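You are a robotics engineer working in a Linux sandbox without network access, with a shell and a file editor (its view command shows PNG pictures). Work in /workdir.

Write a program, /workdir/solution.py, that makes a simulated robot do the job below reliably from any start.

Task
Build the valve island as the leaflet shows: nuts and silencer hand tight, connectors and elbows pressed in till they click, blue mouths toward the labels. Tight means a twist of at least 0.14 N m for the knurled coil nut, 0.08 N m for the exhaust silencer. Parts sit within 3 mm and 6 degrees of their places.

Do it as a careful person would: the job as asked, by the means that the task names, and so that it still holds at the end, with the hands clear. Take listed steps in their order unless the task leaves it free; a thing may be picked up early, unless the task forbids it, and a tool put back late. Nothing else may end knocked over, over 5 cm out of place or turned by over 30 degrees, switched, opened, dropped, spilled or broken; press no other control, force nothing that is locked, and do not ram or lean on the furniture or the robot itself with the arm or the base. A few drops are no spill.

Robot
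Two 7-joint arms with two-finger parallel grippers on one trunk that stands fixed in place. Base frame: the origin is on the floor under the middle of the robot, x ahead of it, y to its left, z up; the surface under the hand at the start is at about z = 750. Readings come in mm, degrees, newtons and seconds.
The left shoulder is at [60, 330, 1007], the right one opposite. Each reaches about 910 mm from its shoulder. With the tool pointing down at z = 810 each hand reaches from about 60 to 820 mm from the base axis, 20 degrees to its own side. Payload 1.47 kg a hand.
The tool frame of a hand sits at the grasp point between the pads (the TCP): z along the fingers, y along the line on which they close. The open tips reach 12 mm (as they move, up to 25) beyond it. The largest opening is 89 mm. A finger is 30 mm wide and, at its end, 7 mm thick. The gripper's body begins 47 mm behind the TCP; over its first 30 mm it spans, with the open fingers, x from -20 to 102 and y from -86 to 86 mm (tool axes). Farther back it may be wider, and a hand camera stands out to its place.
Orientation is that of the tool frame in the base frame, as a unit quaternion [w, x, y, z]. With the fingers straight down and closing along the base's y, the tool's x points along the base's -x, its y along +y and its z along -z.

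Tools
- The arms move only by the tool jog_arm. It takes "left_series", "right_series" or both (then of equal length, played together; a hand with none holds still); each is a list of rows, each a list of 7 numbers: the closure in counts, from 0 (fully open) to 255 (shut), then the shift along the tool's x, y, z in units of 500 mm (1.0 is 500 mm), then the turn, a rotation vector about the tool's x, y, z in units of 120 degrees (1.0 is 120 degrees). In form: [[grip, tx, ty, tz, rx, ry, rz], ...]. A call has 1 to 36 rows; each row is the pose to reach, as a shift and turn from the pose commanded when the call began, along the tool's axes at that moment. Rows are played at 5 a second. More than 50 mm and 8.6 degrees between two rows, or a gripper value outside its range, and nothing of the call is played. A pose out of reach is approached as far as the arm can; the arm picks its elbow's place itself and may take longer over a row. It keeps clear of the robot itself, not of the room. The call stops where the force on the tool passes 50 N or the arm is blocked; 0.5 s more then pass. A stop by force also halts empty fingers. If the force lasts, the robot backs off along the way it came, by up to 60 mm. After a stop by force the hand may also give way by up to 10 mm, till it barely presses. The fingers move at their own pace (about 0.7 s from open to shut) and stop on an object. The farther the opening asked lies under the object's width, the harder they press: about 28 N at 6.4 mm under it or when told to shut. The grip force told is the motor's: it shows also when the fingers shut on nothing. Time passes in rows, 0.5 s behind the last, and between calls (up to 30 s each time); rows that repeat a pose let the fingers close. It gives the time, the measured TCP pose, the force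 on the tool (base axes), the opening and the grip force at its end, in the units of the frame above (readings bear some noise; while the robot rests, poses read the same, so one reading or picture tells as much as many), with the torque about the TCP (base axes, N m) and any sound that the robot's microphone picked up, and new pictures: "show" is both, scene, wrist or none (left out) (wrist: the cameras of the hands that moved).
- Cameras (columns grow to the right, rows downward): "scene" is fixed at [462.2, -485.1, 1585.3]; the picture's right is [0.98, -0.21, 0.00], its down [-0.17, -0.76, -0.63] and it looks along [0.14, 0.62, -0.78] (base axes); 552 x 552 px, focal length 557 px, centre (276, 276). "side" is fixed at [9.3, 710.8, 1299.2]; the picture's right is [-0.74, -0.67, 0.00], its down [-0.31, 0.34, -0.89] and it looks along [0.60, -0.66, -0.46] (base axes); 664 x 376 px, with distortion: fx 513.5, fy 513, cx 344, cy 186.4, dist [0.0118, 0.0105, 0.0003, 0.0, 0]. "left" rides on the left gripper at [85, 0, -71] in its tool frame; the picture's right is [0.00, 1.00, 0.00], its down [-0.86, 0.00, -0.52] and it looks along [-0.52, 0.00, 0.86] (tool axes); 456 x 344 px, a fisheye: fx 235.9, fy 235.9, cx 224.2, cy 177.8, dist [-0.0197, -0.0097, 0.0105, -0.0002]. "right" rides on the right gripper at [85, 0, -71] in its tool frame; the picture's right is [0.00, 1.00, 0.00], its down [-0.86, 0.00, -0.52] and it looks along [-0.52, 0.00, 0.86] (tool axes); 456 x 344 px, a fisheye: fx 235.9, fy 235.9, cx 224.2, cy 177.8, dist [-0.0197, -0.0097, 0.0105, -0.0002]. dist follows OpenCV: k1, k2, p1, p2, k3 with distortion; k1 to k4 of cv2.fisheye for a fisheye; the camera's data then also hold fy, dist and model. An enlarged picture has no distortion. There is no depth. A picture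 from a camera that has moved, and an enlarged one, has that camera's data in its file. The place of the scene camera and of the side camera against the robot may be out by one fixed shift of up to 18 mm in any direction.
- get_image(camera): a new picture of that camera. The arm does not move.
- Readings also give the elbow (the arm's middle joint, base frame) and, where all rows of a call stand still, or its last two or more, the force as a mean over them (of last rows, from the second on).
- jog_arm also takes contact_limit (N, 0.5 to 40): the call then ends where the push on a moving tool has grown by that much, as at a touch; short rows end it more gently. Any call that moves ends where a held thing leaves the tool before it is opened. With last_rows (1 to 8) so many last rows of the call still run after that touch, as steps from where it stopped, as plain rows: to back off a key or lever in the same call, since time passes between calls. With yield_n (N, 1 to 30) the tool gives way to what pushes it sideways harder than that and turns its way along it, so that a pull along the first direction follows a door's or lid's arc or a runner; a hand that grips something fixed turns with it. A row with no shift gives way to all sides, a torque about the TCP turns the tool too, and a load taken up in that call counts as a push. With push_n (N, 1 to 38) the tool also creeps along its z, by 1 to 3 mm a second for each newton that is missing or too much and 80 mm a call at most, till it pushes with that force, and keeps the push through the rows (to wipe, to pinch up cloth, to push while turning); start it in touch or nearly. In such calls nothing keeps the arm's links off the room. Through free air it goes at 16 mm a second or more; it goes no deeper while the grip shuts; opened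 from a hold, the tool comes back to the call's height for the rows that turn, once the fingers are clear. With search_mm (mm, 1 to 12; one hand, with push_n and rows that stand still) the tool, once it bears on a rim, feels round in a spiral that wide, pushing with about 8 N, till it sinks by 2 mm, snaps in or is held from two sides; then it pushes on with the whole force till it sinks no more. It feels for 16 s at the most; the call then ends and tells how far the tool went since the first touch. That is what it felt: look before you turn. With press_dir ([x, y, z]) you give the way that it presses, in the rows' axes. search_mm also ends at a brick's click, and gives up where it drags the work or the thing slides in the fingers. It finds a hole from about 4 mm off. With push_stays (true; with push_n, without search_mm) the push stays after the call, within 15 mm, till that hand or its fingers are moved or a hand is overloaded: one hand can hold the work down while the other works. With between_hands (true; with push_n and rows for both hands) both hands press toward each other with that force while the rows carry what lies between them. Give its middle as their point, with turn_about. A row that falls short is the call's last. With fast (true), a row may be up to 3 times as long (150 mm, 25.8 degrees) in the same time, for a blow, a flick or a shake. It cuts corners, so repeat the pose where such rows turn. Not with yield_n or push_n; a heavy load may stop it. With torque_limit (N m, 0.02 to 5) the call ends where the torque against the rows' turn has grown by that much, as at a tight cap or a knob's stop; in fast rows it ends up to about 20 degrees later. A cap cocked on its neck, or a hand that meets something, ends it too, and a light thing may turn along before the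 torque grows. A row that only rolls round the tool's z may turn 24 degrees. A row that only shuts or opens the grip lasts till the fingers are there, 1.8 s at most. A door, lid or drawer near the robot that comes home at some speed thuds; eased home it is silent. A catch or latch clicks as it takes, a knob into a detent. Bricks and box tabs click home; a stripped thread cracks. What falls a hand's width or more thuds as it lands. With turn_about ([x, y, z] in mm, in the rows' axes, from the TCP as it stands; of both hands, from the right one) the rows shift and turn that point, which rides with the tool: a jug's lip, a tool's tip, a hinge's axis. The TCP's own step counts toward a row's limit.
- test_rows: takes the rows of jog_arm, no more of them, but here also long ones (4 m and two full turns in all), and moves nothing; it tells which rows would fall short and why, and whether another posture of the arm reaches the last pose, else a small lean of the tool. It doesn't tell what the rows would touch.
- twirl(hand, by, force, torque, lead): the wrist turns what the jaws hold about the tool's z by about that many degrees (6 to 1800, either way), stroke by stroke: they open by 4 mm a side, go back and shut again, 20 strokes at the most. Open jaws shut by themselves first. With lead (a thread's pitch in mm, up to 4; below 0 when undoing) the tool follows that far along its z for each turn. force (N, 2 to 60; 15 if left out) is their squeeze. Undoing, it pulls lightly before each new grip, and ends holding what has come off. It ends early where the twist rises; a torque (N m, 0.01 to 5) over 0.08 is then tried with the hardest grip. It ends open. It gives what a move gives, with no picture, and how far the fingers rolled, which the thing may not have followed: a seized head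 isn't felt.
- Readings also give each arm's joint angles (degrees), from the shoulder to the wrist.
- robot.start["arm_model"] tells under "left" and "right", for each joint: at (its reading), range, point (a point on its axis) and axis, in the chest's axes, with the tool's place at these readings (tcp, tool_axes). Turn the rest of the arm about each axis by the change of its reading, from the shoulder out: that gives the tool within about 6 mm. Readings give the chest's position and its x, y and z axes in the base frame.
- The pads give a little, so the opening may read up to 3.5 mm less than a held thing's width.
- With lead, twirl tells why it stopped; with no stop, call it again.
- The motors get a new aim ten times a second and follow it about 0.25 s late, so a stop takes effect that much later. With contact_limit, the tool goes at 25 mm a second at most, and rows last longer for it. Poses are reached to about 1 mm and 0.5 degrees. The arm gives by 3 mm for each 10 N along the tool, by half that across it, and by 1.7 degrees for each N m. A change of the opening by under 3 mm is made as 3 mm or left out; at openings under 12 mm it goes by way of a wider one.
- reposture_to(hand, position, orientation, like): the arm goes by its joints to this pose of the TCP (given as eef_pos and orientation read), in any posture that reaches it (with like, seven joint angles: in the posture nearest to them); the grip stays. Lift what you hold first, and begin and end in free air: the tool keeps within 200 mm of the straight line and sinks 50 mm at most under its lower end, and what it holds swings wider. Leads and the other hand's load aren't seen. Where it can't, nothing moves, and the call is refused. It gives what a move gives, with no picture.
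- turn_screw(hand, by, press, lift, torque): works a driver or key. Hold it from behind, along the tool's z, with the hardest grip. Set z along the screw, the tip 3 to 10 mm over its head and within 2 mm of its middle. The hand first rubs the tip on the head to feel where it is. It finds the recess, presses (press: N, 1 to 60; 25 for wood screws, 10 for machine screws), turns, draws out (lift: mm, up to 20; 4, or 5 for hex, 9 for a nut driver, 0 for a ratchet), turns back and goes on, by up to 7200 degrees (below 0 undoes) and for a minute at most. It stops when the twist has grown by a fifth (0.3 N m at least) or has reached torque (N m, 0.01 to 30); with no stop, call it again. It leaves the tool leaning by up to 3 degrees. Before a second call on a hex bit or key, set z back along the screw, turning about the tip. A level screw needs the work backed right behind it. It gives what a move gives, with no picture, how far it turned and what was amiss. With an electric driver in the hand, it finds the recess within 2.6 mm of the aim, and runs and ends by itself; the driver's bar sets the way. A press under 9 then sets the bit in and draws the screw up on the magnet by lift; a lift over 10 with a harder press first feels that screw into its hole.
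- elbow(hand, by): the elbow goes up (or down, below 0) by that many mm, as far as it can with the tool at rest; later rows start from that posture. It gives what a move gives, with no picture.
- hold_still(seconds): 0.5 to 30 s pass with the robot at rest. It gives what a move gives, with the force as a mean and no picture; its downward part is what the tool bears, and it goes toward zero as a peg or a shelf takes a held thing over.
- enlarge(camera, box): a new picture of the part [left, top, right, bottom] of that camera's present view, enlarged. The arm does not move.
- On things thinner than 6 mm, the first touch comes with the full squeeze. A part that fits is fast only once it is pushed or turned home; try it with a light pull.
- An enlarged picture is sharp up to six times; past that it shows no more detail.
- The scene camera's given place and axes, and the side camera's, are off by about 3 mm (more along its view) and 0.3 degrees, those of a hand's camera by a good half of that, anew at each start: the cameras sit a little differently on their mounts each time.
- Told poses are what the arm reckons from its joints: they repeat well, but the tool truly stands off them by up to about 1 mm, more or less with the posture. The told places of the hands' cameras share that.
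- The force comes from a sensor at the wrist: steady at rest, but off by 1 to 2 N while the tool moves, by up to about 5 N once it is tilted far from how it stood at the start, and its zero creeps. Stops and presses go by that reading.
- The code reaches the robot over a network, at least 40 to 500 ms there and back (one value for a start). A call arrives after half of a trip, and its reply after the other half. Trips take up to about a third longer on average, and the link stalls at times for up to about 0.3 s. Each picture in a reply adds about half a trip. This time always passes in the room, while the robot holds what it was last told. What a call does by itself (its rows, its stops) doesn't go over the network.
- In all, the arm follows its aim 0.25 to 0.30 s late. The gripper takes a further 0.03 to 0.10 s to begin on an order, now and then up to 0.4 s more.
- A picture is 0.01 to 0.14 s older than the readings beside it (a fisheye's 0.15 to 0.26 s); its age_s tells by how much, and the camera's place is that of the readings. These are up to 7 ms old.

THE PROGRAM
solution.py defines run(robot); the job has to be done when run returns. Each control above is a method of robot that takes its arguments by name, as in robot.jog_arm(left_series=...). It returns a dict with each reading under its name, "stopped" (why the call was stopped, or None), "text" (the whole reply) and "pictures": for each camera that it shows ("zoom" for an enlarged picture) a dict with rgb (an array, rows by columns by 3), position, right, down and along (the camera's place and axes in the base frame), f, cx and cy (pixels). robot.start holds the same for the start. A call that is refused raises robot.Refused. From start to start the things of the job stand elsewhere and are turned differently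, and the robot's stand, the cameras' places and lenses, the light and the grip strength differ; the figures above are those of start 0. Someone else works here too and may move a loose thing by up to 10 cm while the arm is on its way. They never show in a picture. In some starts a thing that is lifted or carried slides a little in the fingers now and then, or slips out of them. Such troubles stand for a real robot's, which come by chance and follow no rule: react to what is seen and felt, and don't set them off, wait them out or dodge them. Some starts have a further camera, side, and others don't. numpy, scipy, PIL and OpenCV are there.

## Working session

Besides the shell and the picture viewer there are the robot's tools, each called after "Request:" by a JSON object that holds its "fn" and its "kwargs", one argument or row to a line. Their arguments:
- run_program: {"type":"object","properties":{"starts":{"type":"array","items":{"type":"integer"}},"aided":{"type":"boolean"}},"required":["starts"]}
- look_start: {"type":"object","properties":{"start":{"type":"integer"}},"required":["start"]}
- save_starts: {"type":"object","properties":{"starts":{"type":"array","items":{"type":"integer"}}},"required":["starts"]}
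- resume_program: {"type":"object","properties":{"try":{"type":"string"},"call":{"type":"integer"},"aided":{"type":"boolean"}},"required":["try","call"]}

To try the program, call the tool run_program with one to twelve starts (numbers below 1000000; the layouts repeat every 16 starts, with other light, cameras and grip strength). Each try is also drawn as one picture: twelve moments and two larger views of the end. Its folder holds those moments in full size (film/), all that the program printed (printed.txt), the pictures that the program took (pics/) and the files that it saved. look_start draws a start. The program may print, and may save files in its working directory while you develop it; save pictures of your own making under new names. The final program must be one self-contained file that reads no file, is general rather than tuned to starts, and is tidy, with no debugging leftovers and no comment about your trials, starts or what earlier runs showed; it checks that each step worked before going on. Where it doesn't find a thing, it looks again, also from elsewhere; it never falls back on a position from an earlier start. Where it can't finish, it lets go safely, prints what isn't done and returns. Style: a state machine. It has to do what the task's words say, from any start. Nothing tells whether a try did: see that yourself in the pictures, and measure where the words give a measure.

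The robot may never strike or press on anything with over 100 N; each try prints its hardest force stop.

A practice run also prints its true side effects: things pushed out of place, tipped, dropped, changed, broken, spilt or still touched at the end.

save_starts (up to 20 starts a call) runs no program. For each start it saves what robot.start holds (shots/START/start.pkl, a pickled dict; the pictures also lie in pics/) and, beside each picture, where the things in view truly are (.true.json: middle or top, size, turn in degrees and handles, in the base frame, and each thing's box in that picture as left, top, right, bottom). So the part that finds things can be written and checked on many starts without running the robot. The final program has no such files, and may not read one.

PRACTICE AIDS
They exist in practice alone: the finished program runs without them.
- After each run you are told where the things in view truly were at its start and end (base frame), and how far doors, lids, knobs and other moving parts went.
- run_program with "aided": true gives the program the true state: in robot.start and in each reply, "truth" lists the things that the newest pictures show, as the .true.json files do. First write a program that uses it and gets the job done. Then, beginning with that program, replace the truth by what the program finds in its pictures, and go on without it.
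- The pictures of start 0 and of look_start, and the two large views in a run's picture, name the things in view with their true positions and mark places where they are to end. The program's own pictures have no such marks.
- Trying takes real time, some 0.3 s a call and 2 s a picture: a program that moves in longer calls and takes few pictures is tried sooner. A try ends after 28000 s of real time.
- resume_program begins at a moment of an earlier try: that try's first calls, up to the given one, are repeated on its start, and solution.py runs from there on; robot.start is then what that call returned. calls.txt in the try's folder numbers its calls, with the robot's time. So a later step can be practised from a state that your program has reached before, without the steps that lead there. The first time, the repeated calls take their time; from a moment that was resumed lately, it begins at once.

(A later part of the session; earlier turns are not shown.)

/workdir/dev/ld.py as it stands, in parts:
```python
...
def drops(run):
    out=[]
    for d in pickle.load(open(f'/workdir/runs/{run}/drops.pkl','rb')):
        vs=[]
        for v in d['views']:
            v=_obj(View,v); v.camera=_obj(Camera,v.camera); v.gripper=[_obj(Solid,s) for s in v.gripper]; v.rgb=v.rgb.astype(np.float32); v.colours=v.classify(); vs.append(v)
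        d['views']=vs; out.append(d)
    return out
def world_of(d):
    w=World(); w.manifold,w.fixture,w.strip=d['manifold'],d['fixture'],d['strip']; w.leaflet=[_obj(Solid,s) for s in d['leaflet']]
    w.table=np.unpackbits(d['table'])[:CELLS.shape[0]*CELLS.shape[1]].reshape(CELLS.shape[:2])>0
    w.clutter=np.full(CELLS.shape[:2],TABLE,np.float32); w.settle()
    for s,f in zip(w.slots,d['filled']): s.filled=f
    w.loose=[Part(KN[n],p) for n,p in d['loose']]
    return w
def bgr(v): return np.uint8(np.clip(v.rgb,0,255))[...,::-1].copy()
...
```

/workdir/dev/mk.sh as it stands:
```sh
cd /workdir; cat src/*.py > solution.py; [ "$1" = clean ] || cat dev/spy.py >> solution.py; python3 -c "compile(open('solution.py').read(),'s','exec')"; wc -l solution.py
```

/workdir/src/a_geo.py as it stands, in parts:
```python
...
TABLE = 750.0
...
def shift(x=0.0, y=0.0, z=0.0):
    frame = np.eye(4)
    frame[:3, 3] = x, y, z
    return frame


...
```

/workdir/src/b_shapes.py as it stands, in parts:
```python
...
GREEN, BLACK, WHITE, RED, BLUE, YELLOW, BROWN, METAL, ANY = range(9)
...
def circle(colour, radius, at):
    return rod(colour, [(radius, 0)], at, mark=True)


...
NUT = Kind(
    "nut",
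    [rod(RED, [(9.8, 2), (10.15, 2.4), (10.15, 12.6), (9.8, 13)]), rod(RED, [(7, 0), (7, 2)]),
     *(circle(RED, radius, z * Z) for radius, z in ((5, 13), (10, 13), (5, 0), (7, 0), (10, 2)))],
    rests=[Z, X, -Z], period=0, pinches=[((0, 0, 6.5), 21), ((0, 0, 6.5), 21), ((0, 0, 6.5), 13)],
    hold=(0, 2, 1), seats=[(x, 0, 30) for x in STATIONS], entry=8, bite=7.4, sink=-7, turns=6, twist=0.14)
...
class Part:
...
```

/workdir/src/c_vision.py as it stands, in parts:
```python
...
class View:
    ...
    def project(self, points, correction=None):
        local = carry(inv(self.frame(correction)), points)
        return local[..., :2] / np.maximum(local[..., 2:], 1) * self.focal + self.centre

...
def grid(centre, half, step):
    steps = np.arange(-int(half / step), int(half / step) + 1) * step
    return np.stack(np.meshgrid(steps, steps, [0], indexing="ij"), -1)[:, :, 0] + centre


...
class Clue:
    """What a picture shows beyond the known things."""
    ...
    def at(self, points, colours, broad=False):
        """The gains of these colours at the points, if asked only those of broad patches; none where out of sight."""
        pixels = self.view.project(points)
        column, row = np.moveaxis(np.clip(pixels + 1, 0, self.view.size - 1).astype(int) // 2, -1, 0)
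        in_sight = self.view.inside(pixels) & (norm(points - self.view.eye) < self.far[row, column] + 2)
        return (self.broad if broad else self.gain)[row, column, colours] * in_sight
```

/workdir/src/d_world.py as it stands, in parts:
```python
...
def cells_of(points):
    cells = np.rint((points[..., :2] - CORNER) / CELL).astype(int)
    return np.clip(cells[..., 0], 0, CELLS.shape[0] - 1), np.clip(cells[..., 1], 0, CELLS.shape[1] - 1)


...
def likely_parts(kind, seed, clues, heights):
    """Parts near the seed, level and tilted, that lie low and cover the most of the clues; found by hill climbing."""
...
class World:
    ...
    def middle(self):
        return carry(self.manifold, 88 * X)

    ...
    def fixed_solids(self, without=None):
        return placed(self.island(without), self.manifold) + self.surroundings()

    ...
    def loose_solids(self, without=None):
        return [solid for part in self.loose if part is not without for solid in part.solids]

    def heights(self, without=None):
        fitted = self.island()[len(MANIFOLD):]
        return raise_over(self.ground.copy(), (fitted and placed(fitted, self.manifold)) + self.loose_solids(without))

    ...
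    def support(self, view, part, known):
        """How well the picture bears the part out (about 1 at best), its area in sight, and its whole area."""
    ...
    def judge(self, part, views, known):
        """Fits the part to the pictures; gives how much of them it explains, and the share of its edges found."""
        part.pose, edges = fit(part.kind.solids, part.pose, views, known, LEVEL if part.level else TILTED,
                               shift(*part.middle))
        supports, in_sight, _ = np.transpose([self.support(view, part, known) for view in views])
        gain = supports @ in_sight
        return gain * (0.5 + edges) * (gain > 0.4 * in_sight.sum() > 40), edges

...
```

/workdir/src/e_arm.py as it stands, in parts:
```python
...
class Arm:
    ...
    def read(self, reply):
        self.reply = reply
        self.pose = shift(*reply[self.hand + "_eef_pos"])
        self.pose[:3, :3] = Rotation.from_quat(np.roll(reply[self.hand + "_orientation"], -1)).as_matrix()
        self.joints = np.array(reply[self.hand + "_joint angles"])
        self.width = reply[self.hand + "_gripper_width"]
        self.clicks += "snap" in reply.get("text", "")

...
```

```bash
cd /workdir; cat src/c_vision.py; cat dev/ld.py dev/spy.py dev/inject.py
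```

```text
# ------------------------------------------------------------------------------------------ vision

# For each colour: log red/green, log blue/green and log brightness against the table, then their spreads.
PALETTE = np.array([[0.0, 0.0, 0.0, 0.08, 0.07, 0.35],
                    [0.35, 0.1, -1.0, 0.18, 0.13, 0.3],
                    [0.47, 0.1, 0.5, 0.1, 0.1, 0.4],
                    [1.6, 0.1, -0.2, 0.4, 0.2, 0.4],
                    [-0.3, 0.7, -0.2, 0.3, 0.25, 0.4],
                    [0.65, -0.9, 0.0, 0.15, 0.3, 0.5],
                    [0.95, -0.5, 0.0, 0.2, 0.25, 0.4]], np.float32)


class View:
    """An undistorted picture of a hand's camera, with the likelihood of each colour in it."""

    def __init__(self, picture, tool, opening, camera):
        self.told = frame_of(picture["right"], picture["down"], picture["along"], picture["position"])
        self.tool, self.camera = tool, camera
        self.focal, self.centre = picture["f"], np.array([picture["cx"], picture["cy"]]) - 0.5
        self.size = np.array(picture["rgb"].shape[1::-1])
        self.rgb = cv2.GaussianBlur(picture["rgb"].astype(np.float32), (0, 0), 0.8)
        self.gripper = placed([block(ANY, *box) for box in finger_boxes(opening) + HAND_BOXES[:1]], tool)
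        self.colours = self.classify()

    def features(self):
        red, green, blue = np.moveaxis(np.log(self.rgb + 8), 2, 0)
        features = np.dstack([red - green, blue - green, np.log(self.rgb.mean(2) + 8)])
        table = (abs(features[..., :2] - self.camera.table[:2]) < 0.16).all(2) & (features[..., 2] > 4)
        if table.mean() > 0.15:
            self.camera.table = np.median(features[table], axis=0)
        return features - self.camera.table

    def classify(self):
        """Metal is the bluish share of what is white."""
        features = self.features()
        likelihood = np.dstack([(1 + (((features - row[:3]) / row[3:]) ** 2).sum(2) / 6) ** -4.5 / row[3:].prod()
                                for row in PALETTE])
        likelihood /= likelihood.sum(2, keepdims=True)
        bluish = 0.5 + 0.5 * np.tanh((cv2.GaussianBlur(features[..., 1] - features[..., 0], (0, 0), 1) + 0.405) / 0.03)
        return np.dstack([likelihood, likelihood[..., WHITE] * bluish])

    def frame(self, correction=None):
        correction = self.camera.correction if correction is None else correction
        return self.tool @ correction @ inv(self.tool) @ self.told

    @property
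    def eye(self):
        return self.frame()[:3, 3]

    def project(self, points, correction=None):
        local = carry(inv(self.frame(correction)), points)
        return local[..., :2] / np.maximum(local[..., 2:], 1) * self.focal + self.centre

    def rays(self, pixels):
        return np.c_[(pixels - self.centre) / self.focal, np.ones(len(pixels))] @ self.frame()[:3, :3].T

    def lattice(self, step):
        return np.stack(np.meshgrid(*(np.arange(0.0, size, step) for size in self.size)), -1)

    def inside(self, pixels, margin=0):
        return ((pixels >= margin) & (pixels <= self.size - 1 - margin)).all(-1)


def sample(image, pixels):
    """The image's values at a table of pixels."""
    pixels = pixels.astype(np.float32)
    return np.dstack([cv2.remap(np.ascontiguousarray(image[..., k:k + 4]), pixels[..., 0], pixels[..., 1],
                                cv2.INTER_LINEAR, borderMode=cv2.BORDER_REPLICATE)
                      for k in range(0, image.shape[2], 4)])


def gains(seen, expected):
    """For each colour, how much better than the expected one it explains what is seen."""
    seen = np.concatenate([seen, np.zeros_like(seen[..., :1])], -1)
    explained = np.take_along_axis(seen, expected[..., None], -1)
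    gain = seen + 0.25 * (1 - seen[..., [GREEN]]) * (expected == GREEN)[..., None] - explained - 0.1
    gain[expected == ANY] = gain[..., ANY] = gain[..., GREEN] = 0
    gain[..., WHITE] -= seen[..., METAL] * (expected == METAL)
    gain[..., METAL] = gain[..., WHITE]
    return gain.astype(np.float32)


def round_brush(radius):
    return cv2.getStructuringElement(cv2.MORPH_ELLIPSE, (2 * round(radius) + 1,) * 2)


def grid(centre, half, step):
    steps = np.arange(-int(half / step), int(half / step) + 1) * step
    return np.stack(np.meshgrid(steps, steps, [0], indexing="ij"), -1)[:, :, 0] + centre


def best_matches(solids, poses, eye, gain, points, half):
    """Slides each pose's look over a level grid of gains; gives its best place, gain and area, the best first."""
    step, centre = points[1, 0, 0] - points[0, 0, 0], points[len(points) // 2, points.shape[1] // 2]
    window = grid(centre, half, step)
    back = inv(np.array(poses))
    eyes = carry(back, [eye])
    directions = carry(back, window.reshape(-1, 3)) - eyes
    looks = cast(solids, np.broadcast_to(eyes, directions.shape).reshape(-1, 3), directions.reshape(-1, 3))[0]
    colours = sorted({solid.colour for solid in solids} - {ANY})
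    matches = []
    for pose, look in zip(poses, looks.reshape(len(poses), *window.shape[:2])):
        score = sum(cv2.matchTemplate(np.ascontiguousarray(gain[..., colour]), (look == colour).astype(np.float32),
                                      cv2.TM_CCORR) for colour in colours) * step ** 2
        move = (np.array(np.unravel_index(score.argmax(), score.shape)) - np.array(score.shape) // 2) * step
        matches.append((shift(*move) @ pose, score.max(), np.isin(look, colours).sum() * step ** 2))
    return sorted(matches, key=lambda match: -match[1])


def distinct(poses, angle):
    """The indices of the poses that are turned by this angle or more from each one chosen before."""
    chosen = []
    for index, pose in enumerate(poses):
        if not any(is_near(pose, poses[other], np.inf, angle) for other in chosen):
            chosen.append(index)
    return chosen


def outline(view, solids, others, spacing=4):
    """Points on the solids' visible outlines, their outward normals in the picture, and the colours on both sides."""
    pieces = []
    for solid in solids:
        pixels = view.project(solid.points)
        hull = cv2.convexHull(pixels.astype(np.float32), returnPoints=False)[:, 0]
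        hull = np.r_[hull, hull[0]]
        sides = np.diff(pixels[hull], axis=0)
        ends = np.r_[0, np.cumsum(norm(sides))]
        stops = np.arange(spacing / 2, min(ends[-1], 8000), spacing)
        sides = sides[np.searchsorted(ends, stops) - 1]
        pieces.append((np.stack([np.interp(stops, ends, values) for values in solid.points[hull].T], 1),
                       sides[:, ::-1] * (1, -1) / norm(sides)[:, None],
                       np.full(len(stops), solid.colour), np.full(len(stops), solid.mark)))
    points, normals, inner, mark = map(np.concatenate, zip(*pieces))
    pixels, scene = view.project(points), solids + others + view.gripper
    within, (outer, far), beyond = (cast(scene, view.eye, view.rays(pixels + normals * step)) for step in (-2, 1.5, 5))
    keep = ((far > norm(points - view.eye) - 2) & (within[0] == inner) & ((outer == inner) == mark) & (beyond[0] == outer)
            & (inner != ANY) & (outer != ANY) & view.inside(pixels, 5))
    return points[keep], normals[keep], inner[keep], outer[keep]


def find_edges(view, pixels, normals, inner, outer, reach):
    """How far along each normal the picture has the edge, and how clear it is (0 to 1)."""
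    offsets = np.arange(-reach - 3, reach + 3.1, 0.5)
    lines = pixels[:, None] + normals[:, None] * offsets[:, None]
    along = normals[:, None, ::-1] * (1, -1)
    profile = sum(sample(view.rgb, lines + along * aside) for aside in (-1.5, 0, 1.5)) / 3
    slope = norm(profile[:, 2:] - profile[:, :-2])[:, 5:-5]
    rows, offsets = np.arange(len(pixels)), offsets[6:-6]
    colours = sample(view.colours, lines)
    inside, outside = colours[rows, :, inner], colours[rows, :, outer]
    change = np.maximum(inside[:, :-12] - inside[:, 12:], outside[:, 12:] - outside[:, :-12])
    agrees = np.where((inner == outer)[:, None], np.maximum(inside[:, :-12], inside[:, 12:]), change).clip(0.15, 1)
    peak = np.pad((slope[:, 1:-1] >= slope[:, :-2]) & (slope[:, 1:-1] >= slope[:, 2:]), ((0, 0), (1, 1)))
    clarity = peak * agrees * slope ** 2 / (slope ** 2 + 16)
    best = (clarity * slope ** 0.25 * np.exp(-0.5 * (offsets / reach) ** 2))[:, 1:-1].argmax(1) + 1
    before, at, after = slope[rows, best - 1], slope[rows, best], slope[rows, best + 1]
    fine = np.clip(0.5 * (before - after) / np.minimum(before - 2 * at + after, -1e-6), -1, 1)
    return offsets[best] + 0.5 * fine, clarity[rows, best]


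def nudge(values):
    return shift(*values[:3]) @ turn(values[3:])


def fit(solids, pose, views, others, spread, about=None, reaches=(4, 2.5, 1.5, 1), camera_spread=(0,) * 6):
    """Moves the pose until the solids' outlines lie on the pictures' edges.

    The spreads tell how far it may be off along and around the axes of the frame `about`; with a camera
    spread the camera's correction is fitted too. Gives the pose and the share of outline that found its edge.
    """
    about = shift(*pose[:3, 3]) if about is None else about
    spread = np.r_[spread, camera_spread]
    free = np.flatnonzero(spread)
    values, correction = np.zeros(12), views[0].camera.correction

    def moved(values):
        return about @ nudge(values[:6]) @ inv(about) @ pose

    def misses(values, marks):
        corrected = correction @ nudge(values[6:]) if any(camera_spread) else None
        return np.concatenate([((view.project(carry(moved(values), points), corrected) - edges) * normals).sum(1) * scale
                               for view, points, edges, normals, scale in marks])

    for reach in reaches:
        marks, clarity = [], []
        for view in views:
            points, normals, inner, outer = outline(view, placed(solids, moved(values)), others)
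            if len(points) > 5:
                pixels = view.project(points)
                scale = carry(inv(view.frame()), points)[:, 2] / view.focal
                offsets, clear = find_edges(view, pixels, normals, inner, outer, max(3, round(reach / scale.mean())))
                marks.append((view, carry(inv(moved(values)), points), pixels + normals * offsets[:, None], normals, scale))
                clarity.append(clear)
        if not marks:
            return moved(values), 0.0
        clarity = np.concatenate(clarity)
        tolerance = max(0.25, reach / 4)
        miss = misses(values, marks)
        slopes = np.stack([(misses(values + 0.01 * np.eye(12)[k], marks) - miss) / 0.01 for k in free], 1)
        change = np.zeros(len(free))
        for _ in range(8):
            weight = clarity / (tolerance ** 2 + (miss + slopes @ change) ** 2) * min(1, 60 * len(marks) / len(miss))
            stiffness = 1 / (spread[free] ** 2 + 0.25 * (values[free] + change) ** 2)
            change = -np.linalg.solve((slopes.T * weight) @ slopes + np.diag(stiffness),
                                      (slopes.T * weight) @ miss + stiffness * values[free])
        values[free] += change
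        if any(camera_spread):
            views[0].camera.correction = correction @ nudge(values[6:])
    pixel = np.concatenate([mark[4] for mark in marks])
    return moved(values), float(np.mean(clarity * (abs(miss + slopes @ change) < np.maximum(0.6, 1.2 * pixel))))


def best_fit(fits):
    return max(fits, key=lambda found: found[1])


class Clue:
    """What a picture shows beyond the known things."""

    def __init__(self, view, known):
        pixels = view.lattice(2)
        expected, far = cast(known + view.gripper, view.eye, view.rays(pixels.reshape(-1, 2)))
        self.view, self.far = view, far.reshape(pixels.shape[:2])
        self.gain = gains(sample(view.colours, pixels), expected.reshape(self.far.shape))
        size = view.focal / 200
        self.broad = cv2.GaussianBlur(cv2.morphologyEx(self.gain, cv2.MORPH_OPEN, round_brush(size)), (0, 0), size).clip(0)

    def at(self, points, colours, broad=False):
        """The gains of these colours at the points, if asked only those of broad patches; none where out of sight."""
        pixels = self.view.project(points)
        column, row = np.moveaxis(np.clip(pixels + 1, 0, self.view.size - 1).astype(int) // 2, -1, 0)
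        in_sight = self.view.inside(pixels) & (norm(points - self.view.eye) < self.far[row, column] + 2)
        return (self.broad if broad else self.gain)[row, column, colours] * in_sight
exec(open('/workdir/dev/lf.py').read())
KN={k.name:k for k in KINDS}
def drops(run):
    out=[]
    for d in pickle.load(open(f'/workdir/runs/{run}/drops.pkl','rb')):
        vs=[]
        for v in d['views']:
            v=_obj(View,v); v.camera=_obj(Camera,v.camera); v.gripper=[_obj(Solid,s) for s in v.gripper]; v.rgb=v.rgb.astype(np.float32); v.colours=v.classify(); vs.append(v)
        d['views']=vs; out.append(d)
    return out
def world_of(d):
    w=World(); w.manifold,w.fixture,w.strip=d['manifold'],d['fixture'],d['strip']; w.leaflet=[_obj(Solid,s) for s in d['leaflet']]
    w.table=np.unpackbits(d['table'])[:CELLS.shape[0]*CELLS.shape[1]].reshape(CELLS.shape[:2])>0
    w.clutter=np.full(CELLS.shape[:2],TABLE,np.float32); w.settle()
    for s,f in zip(w.slots,d['filled']): s.filled=f
    w.loose=[Part(KN[n],p) for n,p in d['loose']]
    return w
def bgr(v): return np.uint8(np.clip(v.rgb,0,255))[...,::-1].copy()
RUNS=['038_start108','038_start110','038_start97','038_start99']


# ---- practice only
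import pickle, time, sys, traceback
np.set_printoptions(precision=1, suppress=True, linewidth=200)
import collections
REAL = collections.Counter()
LOG = open('log.txt', 'w', buffering=1)
def log(*a): print(*a, file=LOG)
class Spy:
    def __init__(s, robot):
        s._r = robot; s.start = robot.start; s.Refused = robot.Refused; s.n = 0; s.last_truth = []; s.time = 0
        s.rec = open('replies.pkl', 'wb') if type(robot).__name__ != 'Fake' else None
        s.keep(robot.start)
    def keep(s, r):
        if s.rec:
            if isinstance(r, dict): r = dict(r, pictures={k: dict(p, rgb=cv2.imencode('.png', p['rgb'])[1]) for k, p in r.get('pictures', {}).items()})
            pickle.dump(r, s.rec); s.rec.flush()
    def __getattr__(s, name):
        def call(**k):
            s.n += 1; t0 = time.time()
            try: r = getattr(s._r, name)(**k)
            except s.Refused as e:
                s.keep(str(e)); log(f'    #{s.n} {name} REFUSED {str(e)[:150]}'); raise
            REAL[name + '+search' * ('search_mm' in k)] += time.time() - t0
            s.keep(r); s.time = r.get('time', s.time)
            if isinstance(r.get('truth'), list): s.last_truth = r['truth']
            if name not in ('enlarge', 'hold_still'):
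                h = k.get('hand') or ('left' if 'left_series' in k else 'right')
                extra = [l for l in r['text'].split('\n') if 'heard' in l or 'reach' in l]
                log(f"    #{s.n} {name[:3]} {h[0]} t{r['time']:.0f} r{time.time()-t0:.0f} {np.array(r[h+'_eef_pos'])} F{r[h+'_force']} M{r[h+'_wrist_torque'][2]} w{r[h+'_gripper_width']}/{r[h+'_gripper_force']} J{np.round(r[h+'_joint angles']).astype(int).tolist()}",
                    {a: b for a, b in k.items() if ('limit' in a or a in ('fast', 'search_mm')) and b} or '', (r['stopped'] or '').replace('the force on the tool changed by as much as was asked; the commanded pose','CONTACT')[:70], *extra)
            return r
        return call
_fit = fit
def fit(solids, pose, views, others, spread, about=None, *a, **k):
    out = _fit(solids, pose, views, others, spread, about, *a, **k)
    who = sys._getframe(1).f_code.co_name
    if who not in ('identify', 'update', 'locate', 'judge'):
        A = shift(*pose[:3, 3]) if about is None else about; D = inv(A) @ out[0] @ inv(pose) @ A
        log(f'    fit {who} #{SPY.n} support {out[1]:.2f} moved {D[:3, 3]} {turn_vector(D)}')
    return out
def truth_of(kind, point):
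    T = [t for t in SPY.last_truth if kind.name in t['name'].split()[-1]]
    if not T: return ''
    t = min(T, key=lambda t: norm(np.array(t['centre']) - point))
    return f"TRUTH {t['centre']} yaw {t['yaw']} tilt {t['tilt']} z {t['foot_top_z']} vs {point}"
def _safely(f):
    try: f()
    except Exception: log('LOGGER', traceback.format_exc()[-300:].replace('\n', ' '))
def _wrap(name):
    old = getattr(Job, name)
    def state(self):
        t = self.transfer
        def before():
            log(f'{name} t{SPY.time:.0f} cpu{time.process_time():.0f}', f'{t.arm.hand} {t.part.kind.name} {t.part.middle} up{t.part.up} -> {t.place} {t.goal[:3,3]} pen{t.grasp.penalty:.0f}' if name in ('reach', 'grasp') else '',
                truth_of(t.part.kind, t.part.middle) if name == 'grasp' else '')
        def after():
            if name == 'align': log('   ', truth_of(t.part.kind, carry(self.arm.pose @ t.held, t.part.kind.middle)), 'goal', t.goal[:3, 3], round(yaw_of(t.goal), 1))
            if name in ('lower', 'press', 'feel'): log(f'    height {self.height():.1f} off {(self.arm.pose - self.target)[:2, 3]}')
            if name == 'inspect': log('   ', truth_of(t.part.kind, carry(t.goal, t.part.kind.middle)))
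            if name in ('calibrate', 'search', 'survey', 'look_closer', 'shove'): log('   ', self.world.manifold[:3, 3], self.world.strip[:3, 3], [(p.kind.name + '*' * int(p.lodged), p.middle.round().astype(int).tolist()) for p in self.world.loose], 'riddles', [r.round().tolist() for r in self.world.riddles])
        _safely(before)
        try: nxt = old(self)
        except Setback as e: log('SETBACK', name, e); raise
        _safely(after)
        return nxt
    state.__name__ = name
    setattr(Job, name, state)
for _n in 'survey calibrate search look_closer choose reach shove grasp carry align lower feel back_off unjam press screw release inspect put_down recover review withdraw'.split():
    if hasattr(Job, _n): _wrap(_n)
def run(robot):
    global SPY, JOB
    SPY = Spy(robot); JOB = Job(SPY)
    try: JOB.run()
    except Exception: log(traceback.format_exc()); raise
    log(f'END t{SPY.time:.0f} cpu{time.process_time():.0f} calls {SPY.n} real { {k: round(v) for k, v in REAL.items()} }')

# ---- practice only: my own faults, to exercise the recovery
_carry, _fasten = Job.carry, Job.fasten
_seen, _forced, _plan, _rng = collections.Counter(), set(), [], None
def carry_(self):
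    global _rng
    t, arm, W = self.transfer, self.arm, self.world
    if _rng is None:
        seed = int(self.robot.start['pictures']['left']['rgb'].sum() % 1000); _rng = np.random.default_rng(seed)
        _plan.extend((str(k), 1 if k == 'silencer' else int(_rng.integers(2, 5))) for k in _rng.choice(['coil', 'nut', 'silencer', 'connector', 'elbow'], 3, False, [.15, .25, .1, .25, .25])); log('INJECT plan', _plan)
    if t.place == 'seat':
        _seen[t.part.kind.name] += 1
        if (t.part.kind.name, _seen[t.part.kind.name]) in _plan:
            spot = carry(W.manifold, [_rng.uniform(-15, 190), _rng.uniform(-40, 40), 0])
            goal = shift(*spot[:2], PLATE_TOP + _rng.uniform(62, 75)) @ turn(yaw_of(t.goal) * Z)
            self.go(goal @ inv(t.held), t.goal_joints); way = inv(arm.aim)[:3, :3] @ np.r_[_rng.uniform(-8, 8, 2), 0]
            arm.opening = t.grasp.opening + 8; arm.play([np.r_[way * k, 0, 0, 0] for k in (1, 2, 3)]); arm.lift(20); arm.grip(0)
            log('INJECT dropped', t.part.kind.name, spot); self.check_grip()
    return _carry(self)
def fasten_(self):
    kind = self.slot.kind
    if kind.name not in _forced:
        _forced.add(kind.name); log('INJECT unjam'); return self.unjam
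    return _fasten(self)
carry_.__name__, fasten_.__name__ = 'carry', 'fasten'
Job.carry, Job.fasten = carry_, fasten_
```

```bash
cd /workdir; sh dev/mk.sh clean; cat dev/lf.py; cat > tmp/t40.py <<'E'
exec(open('/workdir/dev/ld.py').read())
import time
D=drops('042_start136')
for i,d in enumerate(D):
    print(i,d.keys(), d.get('centre'), d['filled'], [(n,p[:3,3].round()) for n,p in d['loose']])
ims=[]
for d in D[:1]:
    for v in d['views']:
        im=bgr(v); p=v.project(np.array([519,-32,831.]))
        cv2.circle(im,tuple(int(x) for x in p),25,(0,255,255),1); ims.append(cv2.resize(im,(600,600)))
cv2.imwrite('tmp/o.png',np.hstack(ims))
E
python3 tmp/t40.py
```

```text
1930 solution.py
"""loads cached fits with the present sources"""
import sys,pickle,glob
sys.path.insert(0,'/workdir')
exec(open('/workdir/dev/replay.py').read())
for _f in sorted(glob.glob('/workdir/src/*.py')): exec(compile(open(_f).read(),_f,'exec'))
np.set_printoptions(precision=2,suppress=True,linewidth=200)
def _obj(C,d):
    o=C.__new__(C); o.__dict__.update(d); return o
def load(name,want=lambda f:True):
    out=[]
    for d in pickle.load(open(f'/workdir/tmp/f{name}.pkl','rb')):
        if not want(d): continue
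        vs=[]
        if name<'038':
            for s in d['others']+d['solids']+[s for v in d['views'] for s in v['gripper']]:
                if s['colour']==7: s['colour']=8
        for v in d['views']:
            v=_obj(View,v); v.camera=_obj(Camera,v.camera); v.gripper=[_obj(Solid,s) for s in v.gripper]; v.rgb=v.rgb.astype(np.float32); v.colours=v.classify(); vs.append(v)
        d['views']=vs; d['others']=[_obj(Solid,s) for s in d['others']]; d['solids']=[_obj(Solid,s) for s in d['solids']]
        d['K']=next((k for k in KINDS if k.name==d['kind']),None); out.append(d)
    return out
G=globals()
0 dict_keys(['what', 'n', 'views', 'point', 'half', 'truth', 'manifold', 'fixture', 'strip', 'table', 'leaflet', 'filled', 'loose', 'hand', 'joints', 'sought']) None [True, True, True, True, True, True, True, False, False, False, False, False, False, False, False, False, False] [('connector', array([ 342., -220.,  761.])), ('elbow', array([ 295., -396.,  757.])), ('connector', array([ 686., -102.,  761.])), ('elbow', array([672., -50., 757.])), ('connector', array([ 528., -432.,  761.])), ('elbow', array([ 656., -277.,  757.])), ('silencer', array([ 628., -408.,  758.])), ('elbow', array([ 538., -281.,  757.])), ('connector', array([ 767., -310.,  761.]))]
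1 dict_keys(['what', 'n', 'views', 'point', 'half', 'truth', 'manifold', 'fixture', 'strip', 'table', 'leaflet', 'filled', 'loose', 'hand', 'joints', 'sought']) None [True, True, True, True, True, True, True, False, False, False, False, False, False, False, False, False, False] [('connector', array([ 341., -221.,  761.])), ('elbow', array([ 295., -396.,  757.])), ('connector', array([ 686., -103.,  761.])), ('elbow', array([671., -51., 757.])), ('connector', array([ 528., -433.,  761.])), ('elbow', array([ 655., -277.,  757.])), ('silencer', array([ 628., -408.,  758.])), ('elbow', array([ 537., -282.,  757.])), ('connector', array([ 767., -310.,  761.]))]
2 dict_keys(['what', 'n', 'views', 'point', 'half', 'truth', 'manifold', 'fixture', 'strip', 'table', 'leaflet', 'filled', 'loose', 'hand', 'joints', 'sought']) None [True, True, True, True, True, True, True, False, False, False, False, False, False, False, False, False, False] [('connector', array([ 342., -221.,  761.])), ('elbow', array([ 295., -396.,  757.])), ('connector', array([ 685., -102.,  761.])), ('elbow', array([672., -50., 757.])), ('connector', array([ 528., -432.,  761.])), ('elbow', array([ 656., -276.,  757.])), ('silencer', array([ 628., -406.,  758.])), ('elbow', array([ 538., -281.,  757.])), ('connector', array([ 766., -311.,  761.])), ('elbow', array([195., 145., 779.]))]
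```

View /workdir/tmp/o.png

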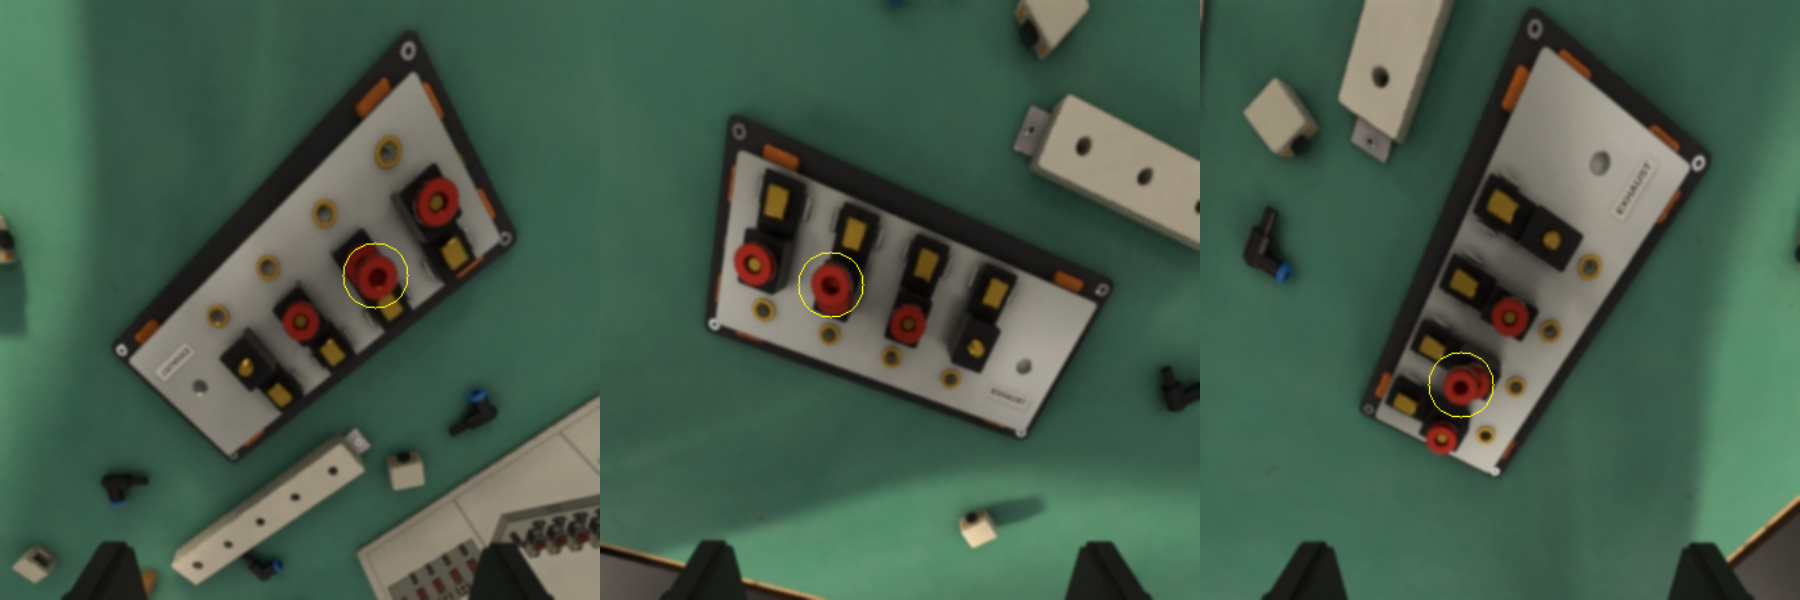

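```bash
cd /workdir; cat > tmp/t41.py <<'E'
exec(open('/workdir/dev/ld.py').read())
import time
D=drops('042_start136')
for i,d in enumerate(D[:2]):
    w=world_of(d); views=d['views']
    known=w.fixed_solids()+w.loose_solids(); heights=w.heights()
    clues=[Clue(v,known) for v in views]
    spots=np.concatenate([grid((519,-32,z),20,3).reshape(-1,3) for z in TABLE+np.arange(60,100,4)])
    ev=np.mean([c.at(spots[:,None],[RED],broad=True) for c in clues],0)[:,0]
    over=spots[:,2]-heights[cells_of(spots)]
    ev*=np.where(over>0,1-abs(over-10)/100,0)
    k=ev.argmax(); print(i,ev[k],spots[k],[c.at(spots[k][None],[RED],broad=True) for c in clues])
    true=Part(NUT,shift(519,-32,825),True)
    print([w.support(v,true,known) for v in views], w.judge(true,views,known), true.middle)
    for part in likely_parts(NUT,spots[k],clues,heights):
        m0=part.middle.copy(); print('  ',m0,part.up,part.level,w.judge(part,views,known),part.middle)
E
python3 tmp/t41.py
```

```text
0 0.43704954 [525. -26. 826.] [array([0.75], dtype=float32), array([0.16], dtype=float32), array([0.45], dtype=float32)]
[(np.float64(0.35881306574894833), np.float64(361.5912396694216), np.float64(361.5912396694216)), (np.float64(0.15534382442601724), np.float64(364.4886053719009), np.float64(364.4886053719009)), (np.float64(0.32507319779829547), np.float64(398.38778409090924), np.float64(398.38778409090924))] (np.float64(0.0), 0.7510135769844055) [519.29 -32.3  831.5 ]
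   [516.79 -12.68 800.5 ] [0. 0. 1.] True (np.float64(-0.0), 0.1747838854789734) [515.75 -14.13 800.5 ]
   [519.31 -16.36 804.15] [1. 0. 0.] True (np.float64(0.0), 0.11083738505840302) [517.64 -19.48 804.15]
   [516.6  -12.65 800.5 ] [-0. -0. -1.] True (np.float64(-0.0), 0.09924985468387604) [516.31 -14.51 800.5 ]
   [520.51 -30.25 831.18] [-0. -0. -1.] False (np.float64(0.0), 0.6105448603630066) [519.34 -32.26 831.23]
   [520.42 -31.22 832.34] [-0. -0. -1.] False (np.float64(0.0), 0.41779282689094543) [520.75 -31.9  831.02]
   [520.79 -31.04 831.19] [-0. -0. -1.] False (np.float64(0.0), 0.40495651960372925) [520.4  -32.1  831.13]
   [520.64 -30.73 831.49] [-0. -0. -1.] False (np.float64(0.0), 0.5944873094558716) [519.36 -32.27 831.13]
   [519.87 -31.63 834.49] [1. 0. 0.] False (np.float64(0.0), 0.5064075589179993) [519.14 -32.48 832.48]
   [520.33 -31.75 835.16] [1. 0. 0.] False (np.float64(0.0), 0.44146493077278137) [520.44 -31.59 831.82]
   [520.6  -31.97 834.35] [1. 0. 0.] False (np.float64(0.0), 0.5430744290351868) [520.08 -33.3  834.74]
   [520.66 -31.58 832.74] [0. 0. 1.] False (np.float64(0.0), 0.8306760787963867) [520.27 -32.08 830.8 ]
1 0.36252686 [522. -35. 834.] [array([1.1], dtype=float32), array([0.], dtype=float32), array([0.], dtype=float32)]
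[(np.float64(0.5798551765073188), np.float64(389.6956869834712), np.float64(514.2824121900828)), (np.float32(0.0), np.float64(0.0), np.float64(446.19431818181835)), (np.float32(0.0), np.float64(0.0), np.float64(499.2161105371902))] (np.float64(336.3428018436659), 0.7964099645614624) [519.98 -30.56 831.5 ]
   [534.49 -33.16 818.5 ] [0. 0. 1.] True (np.float64(369.848572643009), 0.7958106994628906) [531.57 -33.78 818.5 ]
   [531.11 -32.04 822.15] [1. 0. 0.] True (np.float64(301.7383548093261), 0.5589629411697388) [531.07 -31.98 822.15]
   [534.67 -33.5  818.5 ] [-0. -0. -1.] True (np.float64(358.6049824135416), 0.7214770913124084) [533.7  -33.86 818.5 ]
   [541.51 -34.72 810.47] [-0. -0. -1.] False (np.float64(327.75512102675003), 0.5244612097740173) [541.22 -35.82 810.33]
   [541.04 -35.1  810.75] [1. 0. 0.] False (np.float64(308.8422583302835), 0.46687212586402893) [541.14 -35.98 810.96]
   [541.03 -34.85 808.65] [0. 0. 1.] False (np.float64(471.4617058467881), 0.9727210998535156) [541.41 -36.12 809.36]
   [544.47 -36.78 807.43] [0. 0. 1.] False (np.float64(456.817672747283), 0.8816772103309631) [544.11 -35.98 806.85]
   [541.39 -34.72 811.1 ] [0. 0. 1.] False (np.float64(349.9145580192503), 0.6227068305015564) [541.02 -35.71 811.1 ]
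   [540.7  -36.17 811.37] [0. 0. 1.] False (np.float64(367.92161312108186), 0.6325253248214722) [539.87 -36.31 810.79]
   [537.83 -34.62 812.93] [1. 0. 0.] False (np.float64(336.06368100151127), 0.5574787855148315) [537.43 -34.51 812.55]
   [537.43 -35.03 815.7 ] [0. 0. 1.] False (np.float64(276.3726493163369), 0.44466981291770935) [536.96 -35.76 815.4 ]
```

```bash
cd /workdir; grep -l "examine" tmp/t*.py; cat tmp/t35.py; for r in 038_start108 038_start110 038_start97 038_start99; do ls -la runs/$r/drops.pkl; done; sed -n 1,40p tmp/t19.py
```

```text
tmp/t12.py
tmp/t13.py
tmp/t16.py
tmp/t35.py
"""replays a run with its own program and keeps the job's state at each reach / look_round in a span of calls"""
import sys,os
exec(open('/workdir/dev/replay.py').read())
cv2.setNumThreads(1)
run,a,b=sys.argv[1],int(sys.argv[2]),int(sys.argv[3])
d=glob.glob(f'/workdir/runs/{run}*')[0]; w=f'/workdir/tmp/rp_{run}'; os.makedirs(w,exist_ok=True); os.chdir(w)
G={}; exec(compile(open(d+'/solution.py').read(),'solution.py','exec'),G); OUT=[]
def sv(v): return dict(v.__dict__,camera=copy.deepcopy(v.camera.__dict__),gripper=[s.__dict__ for s in v.gripper],colours=None,rgb=np.uint8(np.clip(v.rgb+.5,0,255)))
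def snap(what,views,point):
    J=G['JOB']; W=J.world
    if a<=G['SPY'].n<=b: OUT.append(dict(what=what,n=G['SPY'].n,views=[sv(v) for v in views],point=point,half=160,truth=G['SPY'].last_truth,manifold=W.manifold,fixture=W.fixture,strip=W.strip,table=np.packbits(W.table),
        leaflet=[s.__dict__ for s in W.leaflet],filled=[s.filled for s in W.slots],loose=[(p.kind.name,p.pose) for p in W.loose],hand=J.arm.hand,joints=[x.joints for x in J.arms],sought=J.transfer and (J.transfer.part.kind.name,J.transfer.part.pose)))
W=G['World']; up,ex=W.update,W.examine
def update(s,v):
    if sys._getframe(1).f_code.co_name=='reach': snap('reach',[v],None)
    return up(s,v)
def examine(s,vs,c): snap('examine',vs,c); return ex(s,vs,c)
W.update,W.examine=update,examine
try: G['run'](Fake(d,b+1))
except Done: pass
pickle.dump(OUT,open(d+'/drops.pkl','wb')); print([(o['what'],o['n']) for o in OUT])
-rw-r--r-- 1 agent agent 34898890 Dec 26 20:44 runs/038_start108/drops.pkl
-rw-r--r-- 1 agent agent 34897634 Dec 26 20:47 runs/038_start110/drops.pkl
-rw-r--r-- 1 agent agent 34898028 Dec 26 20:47 runs/038_start97/drops.pkl
-rw-r--r-- 1 agent agent 34900636 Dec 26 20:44 runs/038_start99/drops.pkl
exec(open('/workdir/dev/lf.py').read())
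cv2.setNumThreads(1)
import time
class Cam:
    def __init__(s): s.table=np.array([-.46,-.14,4.7],'f4'); s.correction=np.eye(4)
def views(s):
    D=pickle.load(open(f'/workdir/runs/025_start{s}/data.pkl','rb')); cams={'left':Cam(),'right':Cam()}
    V=[View(d['pic'],d['tool'],88.9,cams[d['hand']]) for d in D]
    for v,d in zip(V,D): v.name=d['hand']+d['name']; v.truth=d['truth']
    return V
jd=World.judge
def judge(s,part,views,known):
    r=jd(s,part,views,known); part.edges=r[1]; return r
World.judge=judge
if __name__=='__main__':
  for s in map(int,sys.argv[1:]):
    V=views(s); S=[v for v in V if 's' in v.name[-3:]]; w=World(); t0=time.time(); ok=w.map_out(S)
    R=[r for v in S for r in w.update(v)]
    T={}
    for v in V:
        for t in v.truth: T[t['name']]=t
    bad=[]; e={}
    for p in w.loose:
        c=[t for t in T.values() if p.kind.name in t['name'].split()[-1] and norm(np.array(t['centre'])-p.middle)<14]
        if (p.up!=p.kind.rests[0]).any() and (p.up!=-p.kind.rests[0]).any(): bad.append((p.kind.name,p.middle.round().tolist(),round(p.edges,2)))
        e.setdefault(p.kind.name,[]).append(round(p.edges,2))
    print(s,ok,len(w.loose),len(T),'%.0fs'%(time.time()-t0),{k:(len(v),min(v)) for k,v in e.items()},'bad',bad,'riddles',[r[:2].round().astype(int).tolist() for r in R],flush=True)
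```

```bash
cd /workdir; cat tmp/t16.py; echo ------; cat tmp/t13.py; grep -n "INJECT\|SETBACK\|^search\|^look_closer\|elbow\*" runs/042_start136/log.txt | cut -c1-330 | head -40
```

```text
exec(open('/workdir/tmp/t12.py').read().split("if __name__")[0])
cv2.setNumThreads(1)
for r in sys.argv[1:]:
    d=[d for d in drops('038_start'+r) if d['half']==160][-1]; w=world_of(d); t0=time.time()
    f=f'/workdir/tmp/S{r}.pkl'
    if os.path.exists(f): w.loose=[Part(KN[n],p,l) for n,p,l in pickle.load(open(f,'rb'))]
    else:
        w.examine(d['views'],d['point']); print(r,time.time()-t0); compare(w,d,140); pickle.dump([(p.kind.name,p.pose,p.lodged) for p in w.loose],open(f,'wb'))
    R=Fake(f'/workdir/runs/038_start{r}',10); arms=[Arm(R,h) for h in('left','right')]
    every=[p for p in w.loose if norm(p.middle-w.middle)<170]
    for nuts in (0,1):
      for s in w.slots:
        if s.kind is NUT: s.filled=bool(nuts) and all(x.filled for x in w.slots[:4])
      if nuts and not w.slots[4].filled: break
      for p in every:
        if nuts and not w.is_on_manifold(p): continue
        w.loose=[p]; t0=time.time(); seat=next(s for s in w.slots[::-1] if s.kind is p.kind).seat
        t=Planner(w,arms,arms[1],w.manifold@seat,[]).plan([p])
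        print(r,nuts,p.kind.name,carry(inv(w.manifold),p.middle).round(),p.pose[2,:3].round(1),'L'*int(p.lodged),'->',t and (t.place,round(t.grasp.penalty),t.grasp.opening,(inv(w.manifold)[:3,:3]@(t.goal-p.pose)[:3,3]).round().tolist() if t.place=='aside' else ''),round(time.time()-t0))
------
exec(open('/workdir/tmp/t12.py').read().split("if __name__")[0])
VERBOSE=False; cv2.setNumThreads(1)
for r in sys.argv[1:]:
    D=drops('038_start'+r); w=world_of(D[0])
    for i,d in enumerate(D):
        half=150 if d['half']==160 else 55; t0=time.time()
        if half==150 and i<len(D)-7 and not (r in('108','99') and i<6): continue
        if half==150:
            for v in d['views']: w.update(v)
        else:
            if not any(norm((np.array(t['centre'])-d['point'])[:2])<55 and t['centre'][2]>770 and 'coil'!=t['name'].split()[-1] for t in d['truth']): continue
        w.examine(d['views'],d['point'],half); print(r,i,half,round(time.time()-t0)); compare(w,d,half-5)
62:INJECT plan [('nut', 4), ('silencer', 1), ('connector', 4)]
80:INJECT unjam
151:look_closer t231 cpu35  
208:INJECT unjam
419:INJECT dropped nut [518.7 -32.3 782. ]
422:search t628 cpu45  
441:    [513.   12.2 782. ] [ 630.3 -143.   772. ] [('connector', [352, -208, 761]), ('elbow', [308, -378, 757]), ('connector', [674, -97, 761]), ('elbow', [666, -30, 757]), ('connector', [527, -446, 761]), ('elbow', [676, -271, 757]), ('silencer', [621, -390, 758]), ('elbow', [531, -302, 757]), ('connector', [768, -297, 761]), 
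443:search t707 cpu65  
455:    [513.   12.2 782. ] [ 630.3 -143.   772. ] [('connector', [349, -210, 761]), ('elbow', [308, -379, 757]), ('connector', [674, -97, 761]), ('elbow', [666, -30, 757]), ('connector', [527, -447, 761]), ('elbow', [676, -272, 757]), ('silencer', [620, -388, 758]), ('elbow', [531, -302, 757]), ('connector', [768, -298, 761]), 
457:search t763 cpu75  
470:    [513.   12.2 782. ] [ 630.3 -143.   772. ] [('connector', [350, -210, 761]), ('elbow', [308, -378, 757]), ('connector', [674, -97, 761]), ('elbow', [666, -30, 757]), ('connector', [527, -446, 761]), ('elbow', [676, -271, 757]), ('silencer', [621, -390, 758]), ('elbow', [531, -302, 757]), ('connector', [768, -297, 761]), 
472:search t823 cpu87  
485:    [513.   12.2 782. ] [ 630.3 -143.   772. ] [('connector', [347, -213, 761]), ('elbow', [308, -378, 757]), ('connector', [673, -97, 761]), ('elbow', [666, -30, 757]), ('connector', [527, -447, 761]), ('elbow', [676, -272, 757]), ('silencer', [621, -390, 758]), ('elbow', [531, -303, 757]), ('connector', [768, -297, 761]), 
487:search t884 cpu100  
500:    [513.   12.2 782. ] [ 630.3 -143.   772. ] [('connector', [349, -210, 761]), ('elbow', [308, -378, 757]), ('connector', [674, -97, 761]), ('elbow', [666, -30, 757]), ('connector', [527, -446, 761]), ('elbow', [676, -272, 757]), ('silencer', [620, -388, 758]), ('elbow', [531, -302, 757]), ('connector', [767, -297, 761]), 
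502:search t942 cpu111  
515:    [513.   12.2 782. ] [ 630.3 -143.   772. ] [('connector', [349, -210, 761]), ('elbow', [308, -378, 757]), ('connector', [674, -97, 761]), ('elbow', [666, -30, 757]), ('connector', [527, -446, 761]), ('elbow', [676, -272, 757]), ('silencer', [621, -389, 758]), ('elbow', [531, -302, 757]), ('connector', [767, -298, 761]), 
517:search t1004 cpu119  
530:    [513.   12.2 782. ] [ 630.3 -143.   772. ] [('connector', [349, -210, 761]), ('elbow', [308, -378, 757]), ('connector', [673, -97, 761]), ('elbow', [666, -30, 757]), ('connector', [527, -446, 761]), ('elbow', [676, -271, 757]), ('silencer', [621, -389, 758]), ('elbow', [531, -302, 757]), ('connector', [768, -297, 761]), 
532:search t1061 cpu131  
545:    [513.   12.2 782. ] [ 630.3 -143.   772. ] [('connector', [347, -213, 761]), ('elbow', [308, -379, 757]), ('connector', [674, -97, 761]), ('elbow', [666, -30, 757]), ('connector', [527, -446, 761]), ('elbow', [676, -272, 757]), ('silencer', [620, -389, 758]), ('elbow', [531, -302, 757]), ('connector', [767, -298, 761]), 
547:search t1116 cpu138  
560:    [513.   12.2 782. ] [ 630.3 -143.   772. ] [('connector', [347, -213, 761]), ('elbow', [308, -378, 757]), ('connector', [674, -97, 761]), ('elbow', [666, -30, 757]), ('connector', [527, -446, 761]), ('elbow', [676, -271, 757]), ('silencer', [621, -389, 758]), ('elbow', [531, -302, 757]), ('connector', [768, -298, 761]), 
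562:search t1172 cpu149  
575:    [513.   12.2 782. ] [ 630.3 -143.   772. ] [('connector', [347, -213, 761]), ('elbow', [308, -378, 757]), ('connector', [673, -97, 761]), ('elbow', [666, -30, 757]), ('connector', [527, -447, 761]), ('elbow', [676, -272, 757]), ('silencer', [621, -390, 758]), ('elbow', [531, -302, 757]), ('connector', [768, -297, 761]), 
577:search t1232 cpu162  
590:    [513.   12.2 782. ] [ 630.3 -143.   772. ] [('connector', [347, -213, 761]), ('elbow', [308, -378, 757]), ('connector', [674, -97, 761]), ('elbow', [666, -30, 757]), ('connector', [527, -446, 761]), ('elbow', [676, -272, 757]), ('silencer', [620, -388, 758]), ('elbow', [531, -302, 757]), ('connector', [767, -298, 761]), 
```

```bash
cd /workdir; cat tmp/t12.py; cat > tmp/t42.py <<'E'
exec(open('/workdir/dev/ld.py').read())
D=drops('042_start136'); d=D[2]; print(d['point'])
w=world_of(d); ims=[]
for v in d['views']:
    im=bgr(v)
    for q,c in (([183,133,765.],(0,255,255)),([195,145,779.],(255,0,255))):
        p=v.project(np.array(q)); cv2.circle(im,tuple(int(x) for x in p),25,c,1)
    ims.append(cv2.resize(im,(500,500)))
for v in D[1]['views']:
    im=bgr(v)
    for q,c in (([183,133,765.],(0,255,255)),([195,145,779.],(255,0,255))):
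        p=v.project(np.array(q)); cv2.circle(im,tuple(int(x) for x in p),25,c,1)
    ims.append(cv2.resize(im,(500,500)))
cv2.imwrite('tmp/o.png',np.vstack([np.hstack(ims[:3]),np.hstack(ims[3:])]))
print(D[1]['point'], [ (x,w.table[cells_of(np.array([x,140.]))]) for x in range(150,240,10)])
E
python3 tmp/t42.py
```

```text
exec(open('/workdir/dev/ld.py').read())
import time
np.set_printoptions(precision=2,suppress=True,linewidth=200)
def draw(v,w):
    im=bgr(v); known=w.fixed_solids()
    for p in w.loose:
        if not v.inside(v.project(p.middle)): continue
        pts=outline(v,p.solids,known,2)[0]
        for q in v.project(pts): cv2.circle(im,tuple((q*16).round().astype(int)),8,(0,255,255) if p.lodged else (255,0,255),-1,cv2.LINE_AA,4)
    return im
def compare(w,d,half):
    for t in d['truth']:
        c=np.array(t['centre'])
        if norm((c-d['point'])[:2])>half: continue
        k=t['name'].split()[-1]
        if k=='coil' and any(s.filled and norm(carry(w.manifold@s.seat,COIL.middle)-c)<5 for s in w.slots): continue
        P=[p for p in w.loose if p.kind.name==k and norm(p.middle-c)<15]
        if not P: print('  MISSED',k,c,t['tilt']); continue
        p=min(P,key=lambda p:norm(p.middle-c)); tilt=np.degrees(np.arccos(p.pose[2,2].clip(-1,1)))
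        print(f"  {k:9s} {c} err {np.round(p.middle-c,1)} tilt {t['tilt']} vs {tilt:.0f}",'lodged'*int(p.lodged),'BAD'*int(abs(tilt-t['tilt'])>15 or norm(p.middle-c)>3.5))
    for p in w.loose:
        if norm((p.middle-d['point'])[:2])<half and p.kind is not SILENCER and not any(norm(p.middle-t['centre'])<15 and t['name'].split()[-1]==p.kind.name for t in d['truth']): print('  FALSE',p.kind.name,p.middle,p.lodged)
if __name__=='__main__':
  ims=[]
  for r in sys.argv[1:]:
    d=[d for d in drops('038_start'+r) if d['half']==160][-1]; w=world_of(d); t0=time.time()
    for v in d['views']: w.update(v)
    t1=time.time(); w.examine(d['views'],d['point'],150); print(r,t1-t0,time.time()-t1); compare(w,d,150)
    ims+=[draw(v,w) for v in d['views']]
  mont(ims,'/workdir/tmp/m.png',3,456)
[513.03 -75.77 782.  ]
[367.87  58.18 756.5 ] [(150, np.False_), (160, np.False_), (170, np.False_), (180, np.False_), (190, np.False_), (200, np.False_), (210, np.False_), (220, np.True_), (230, np.True_)]
```

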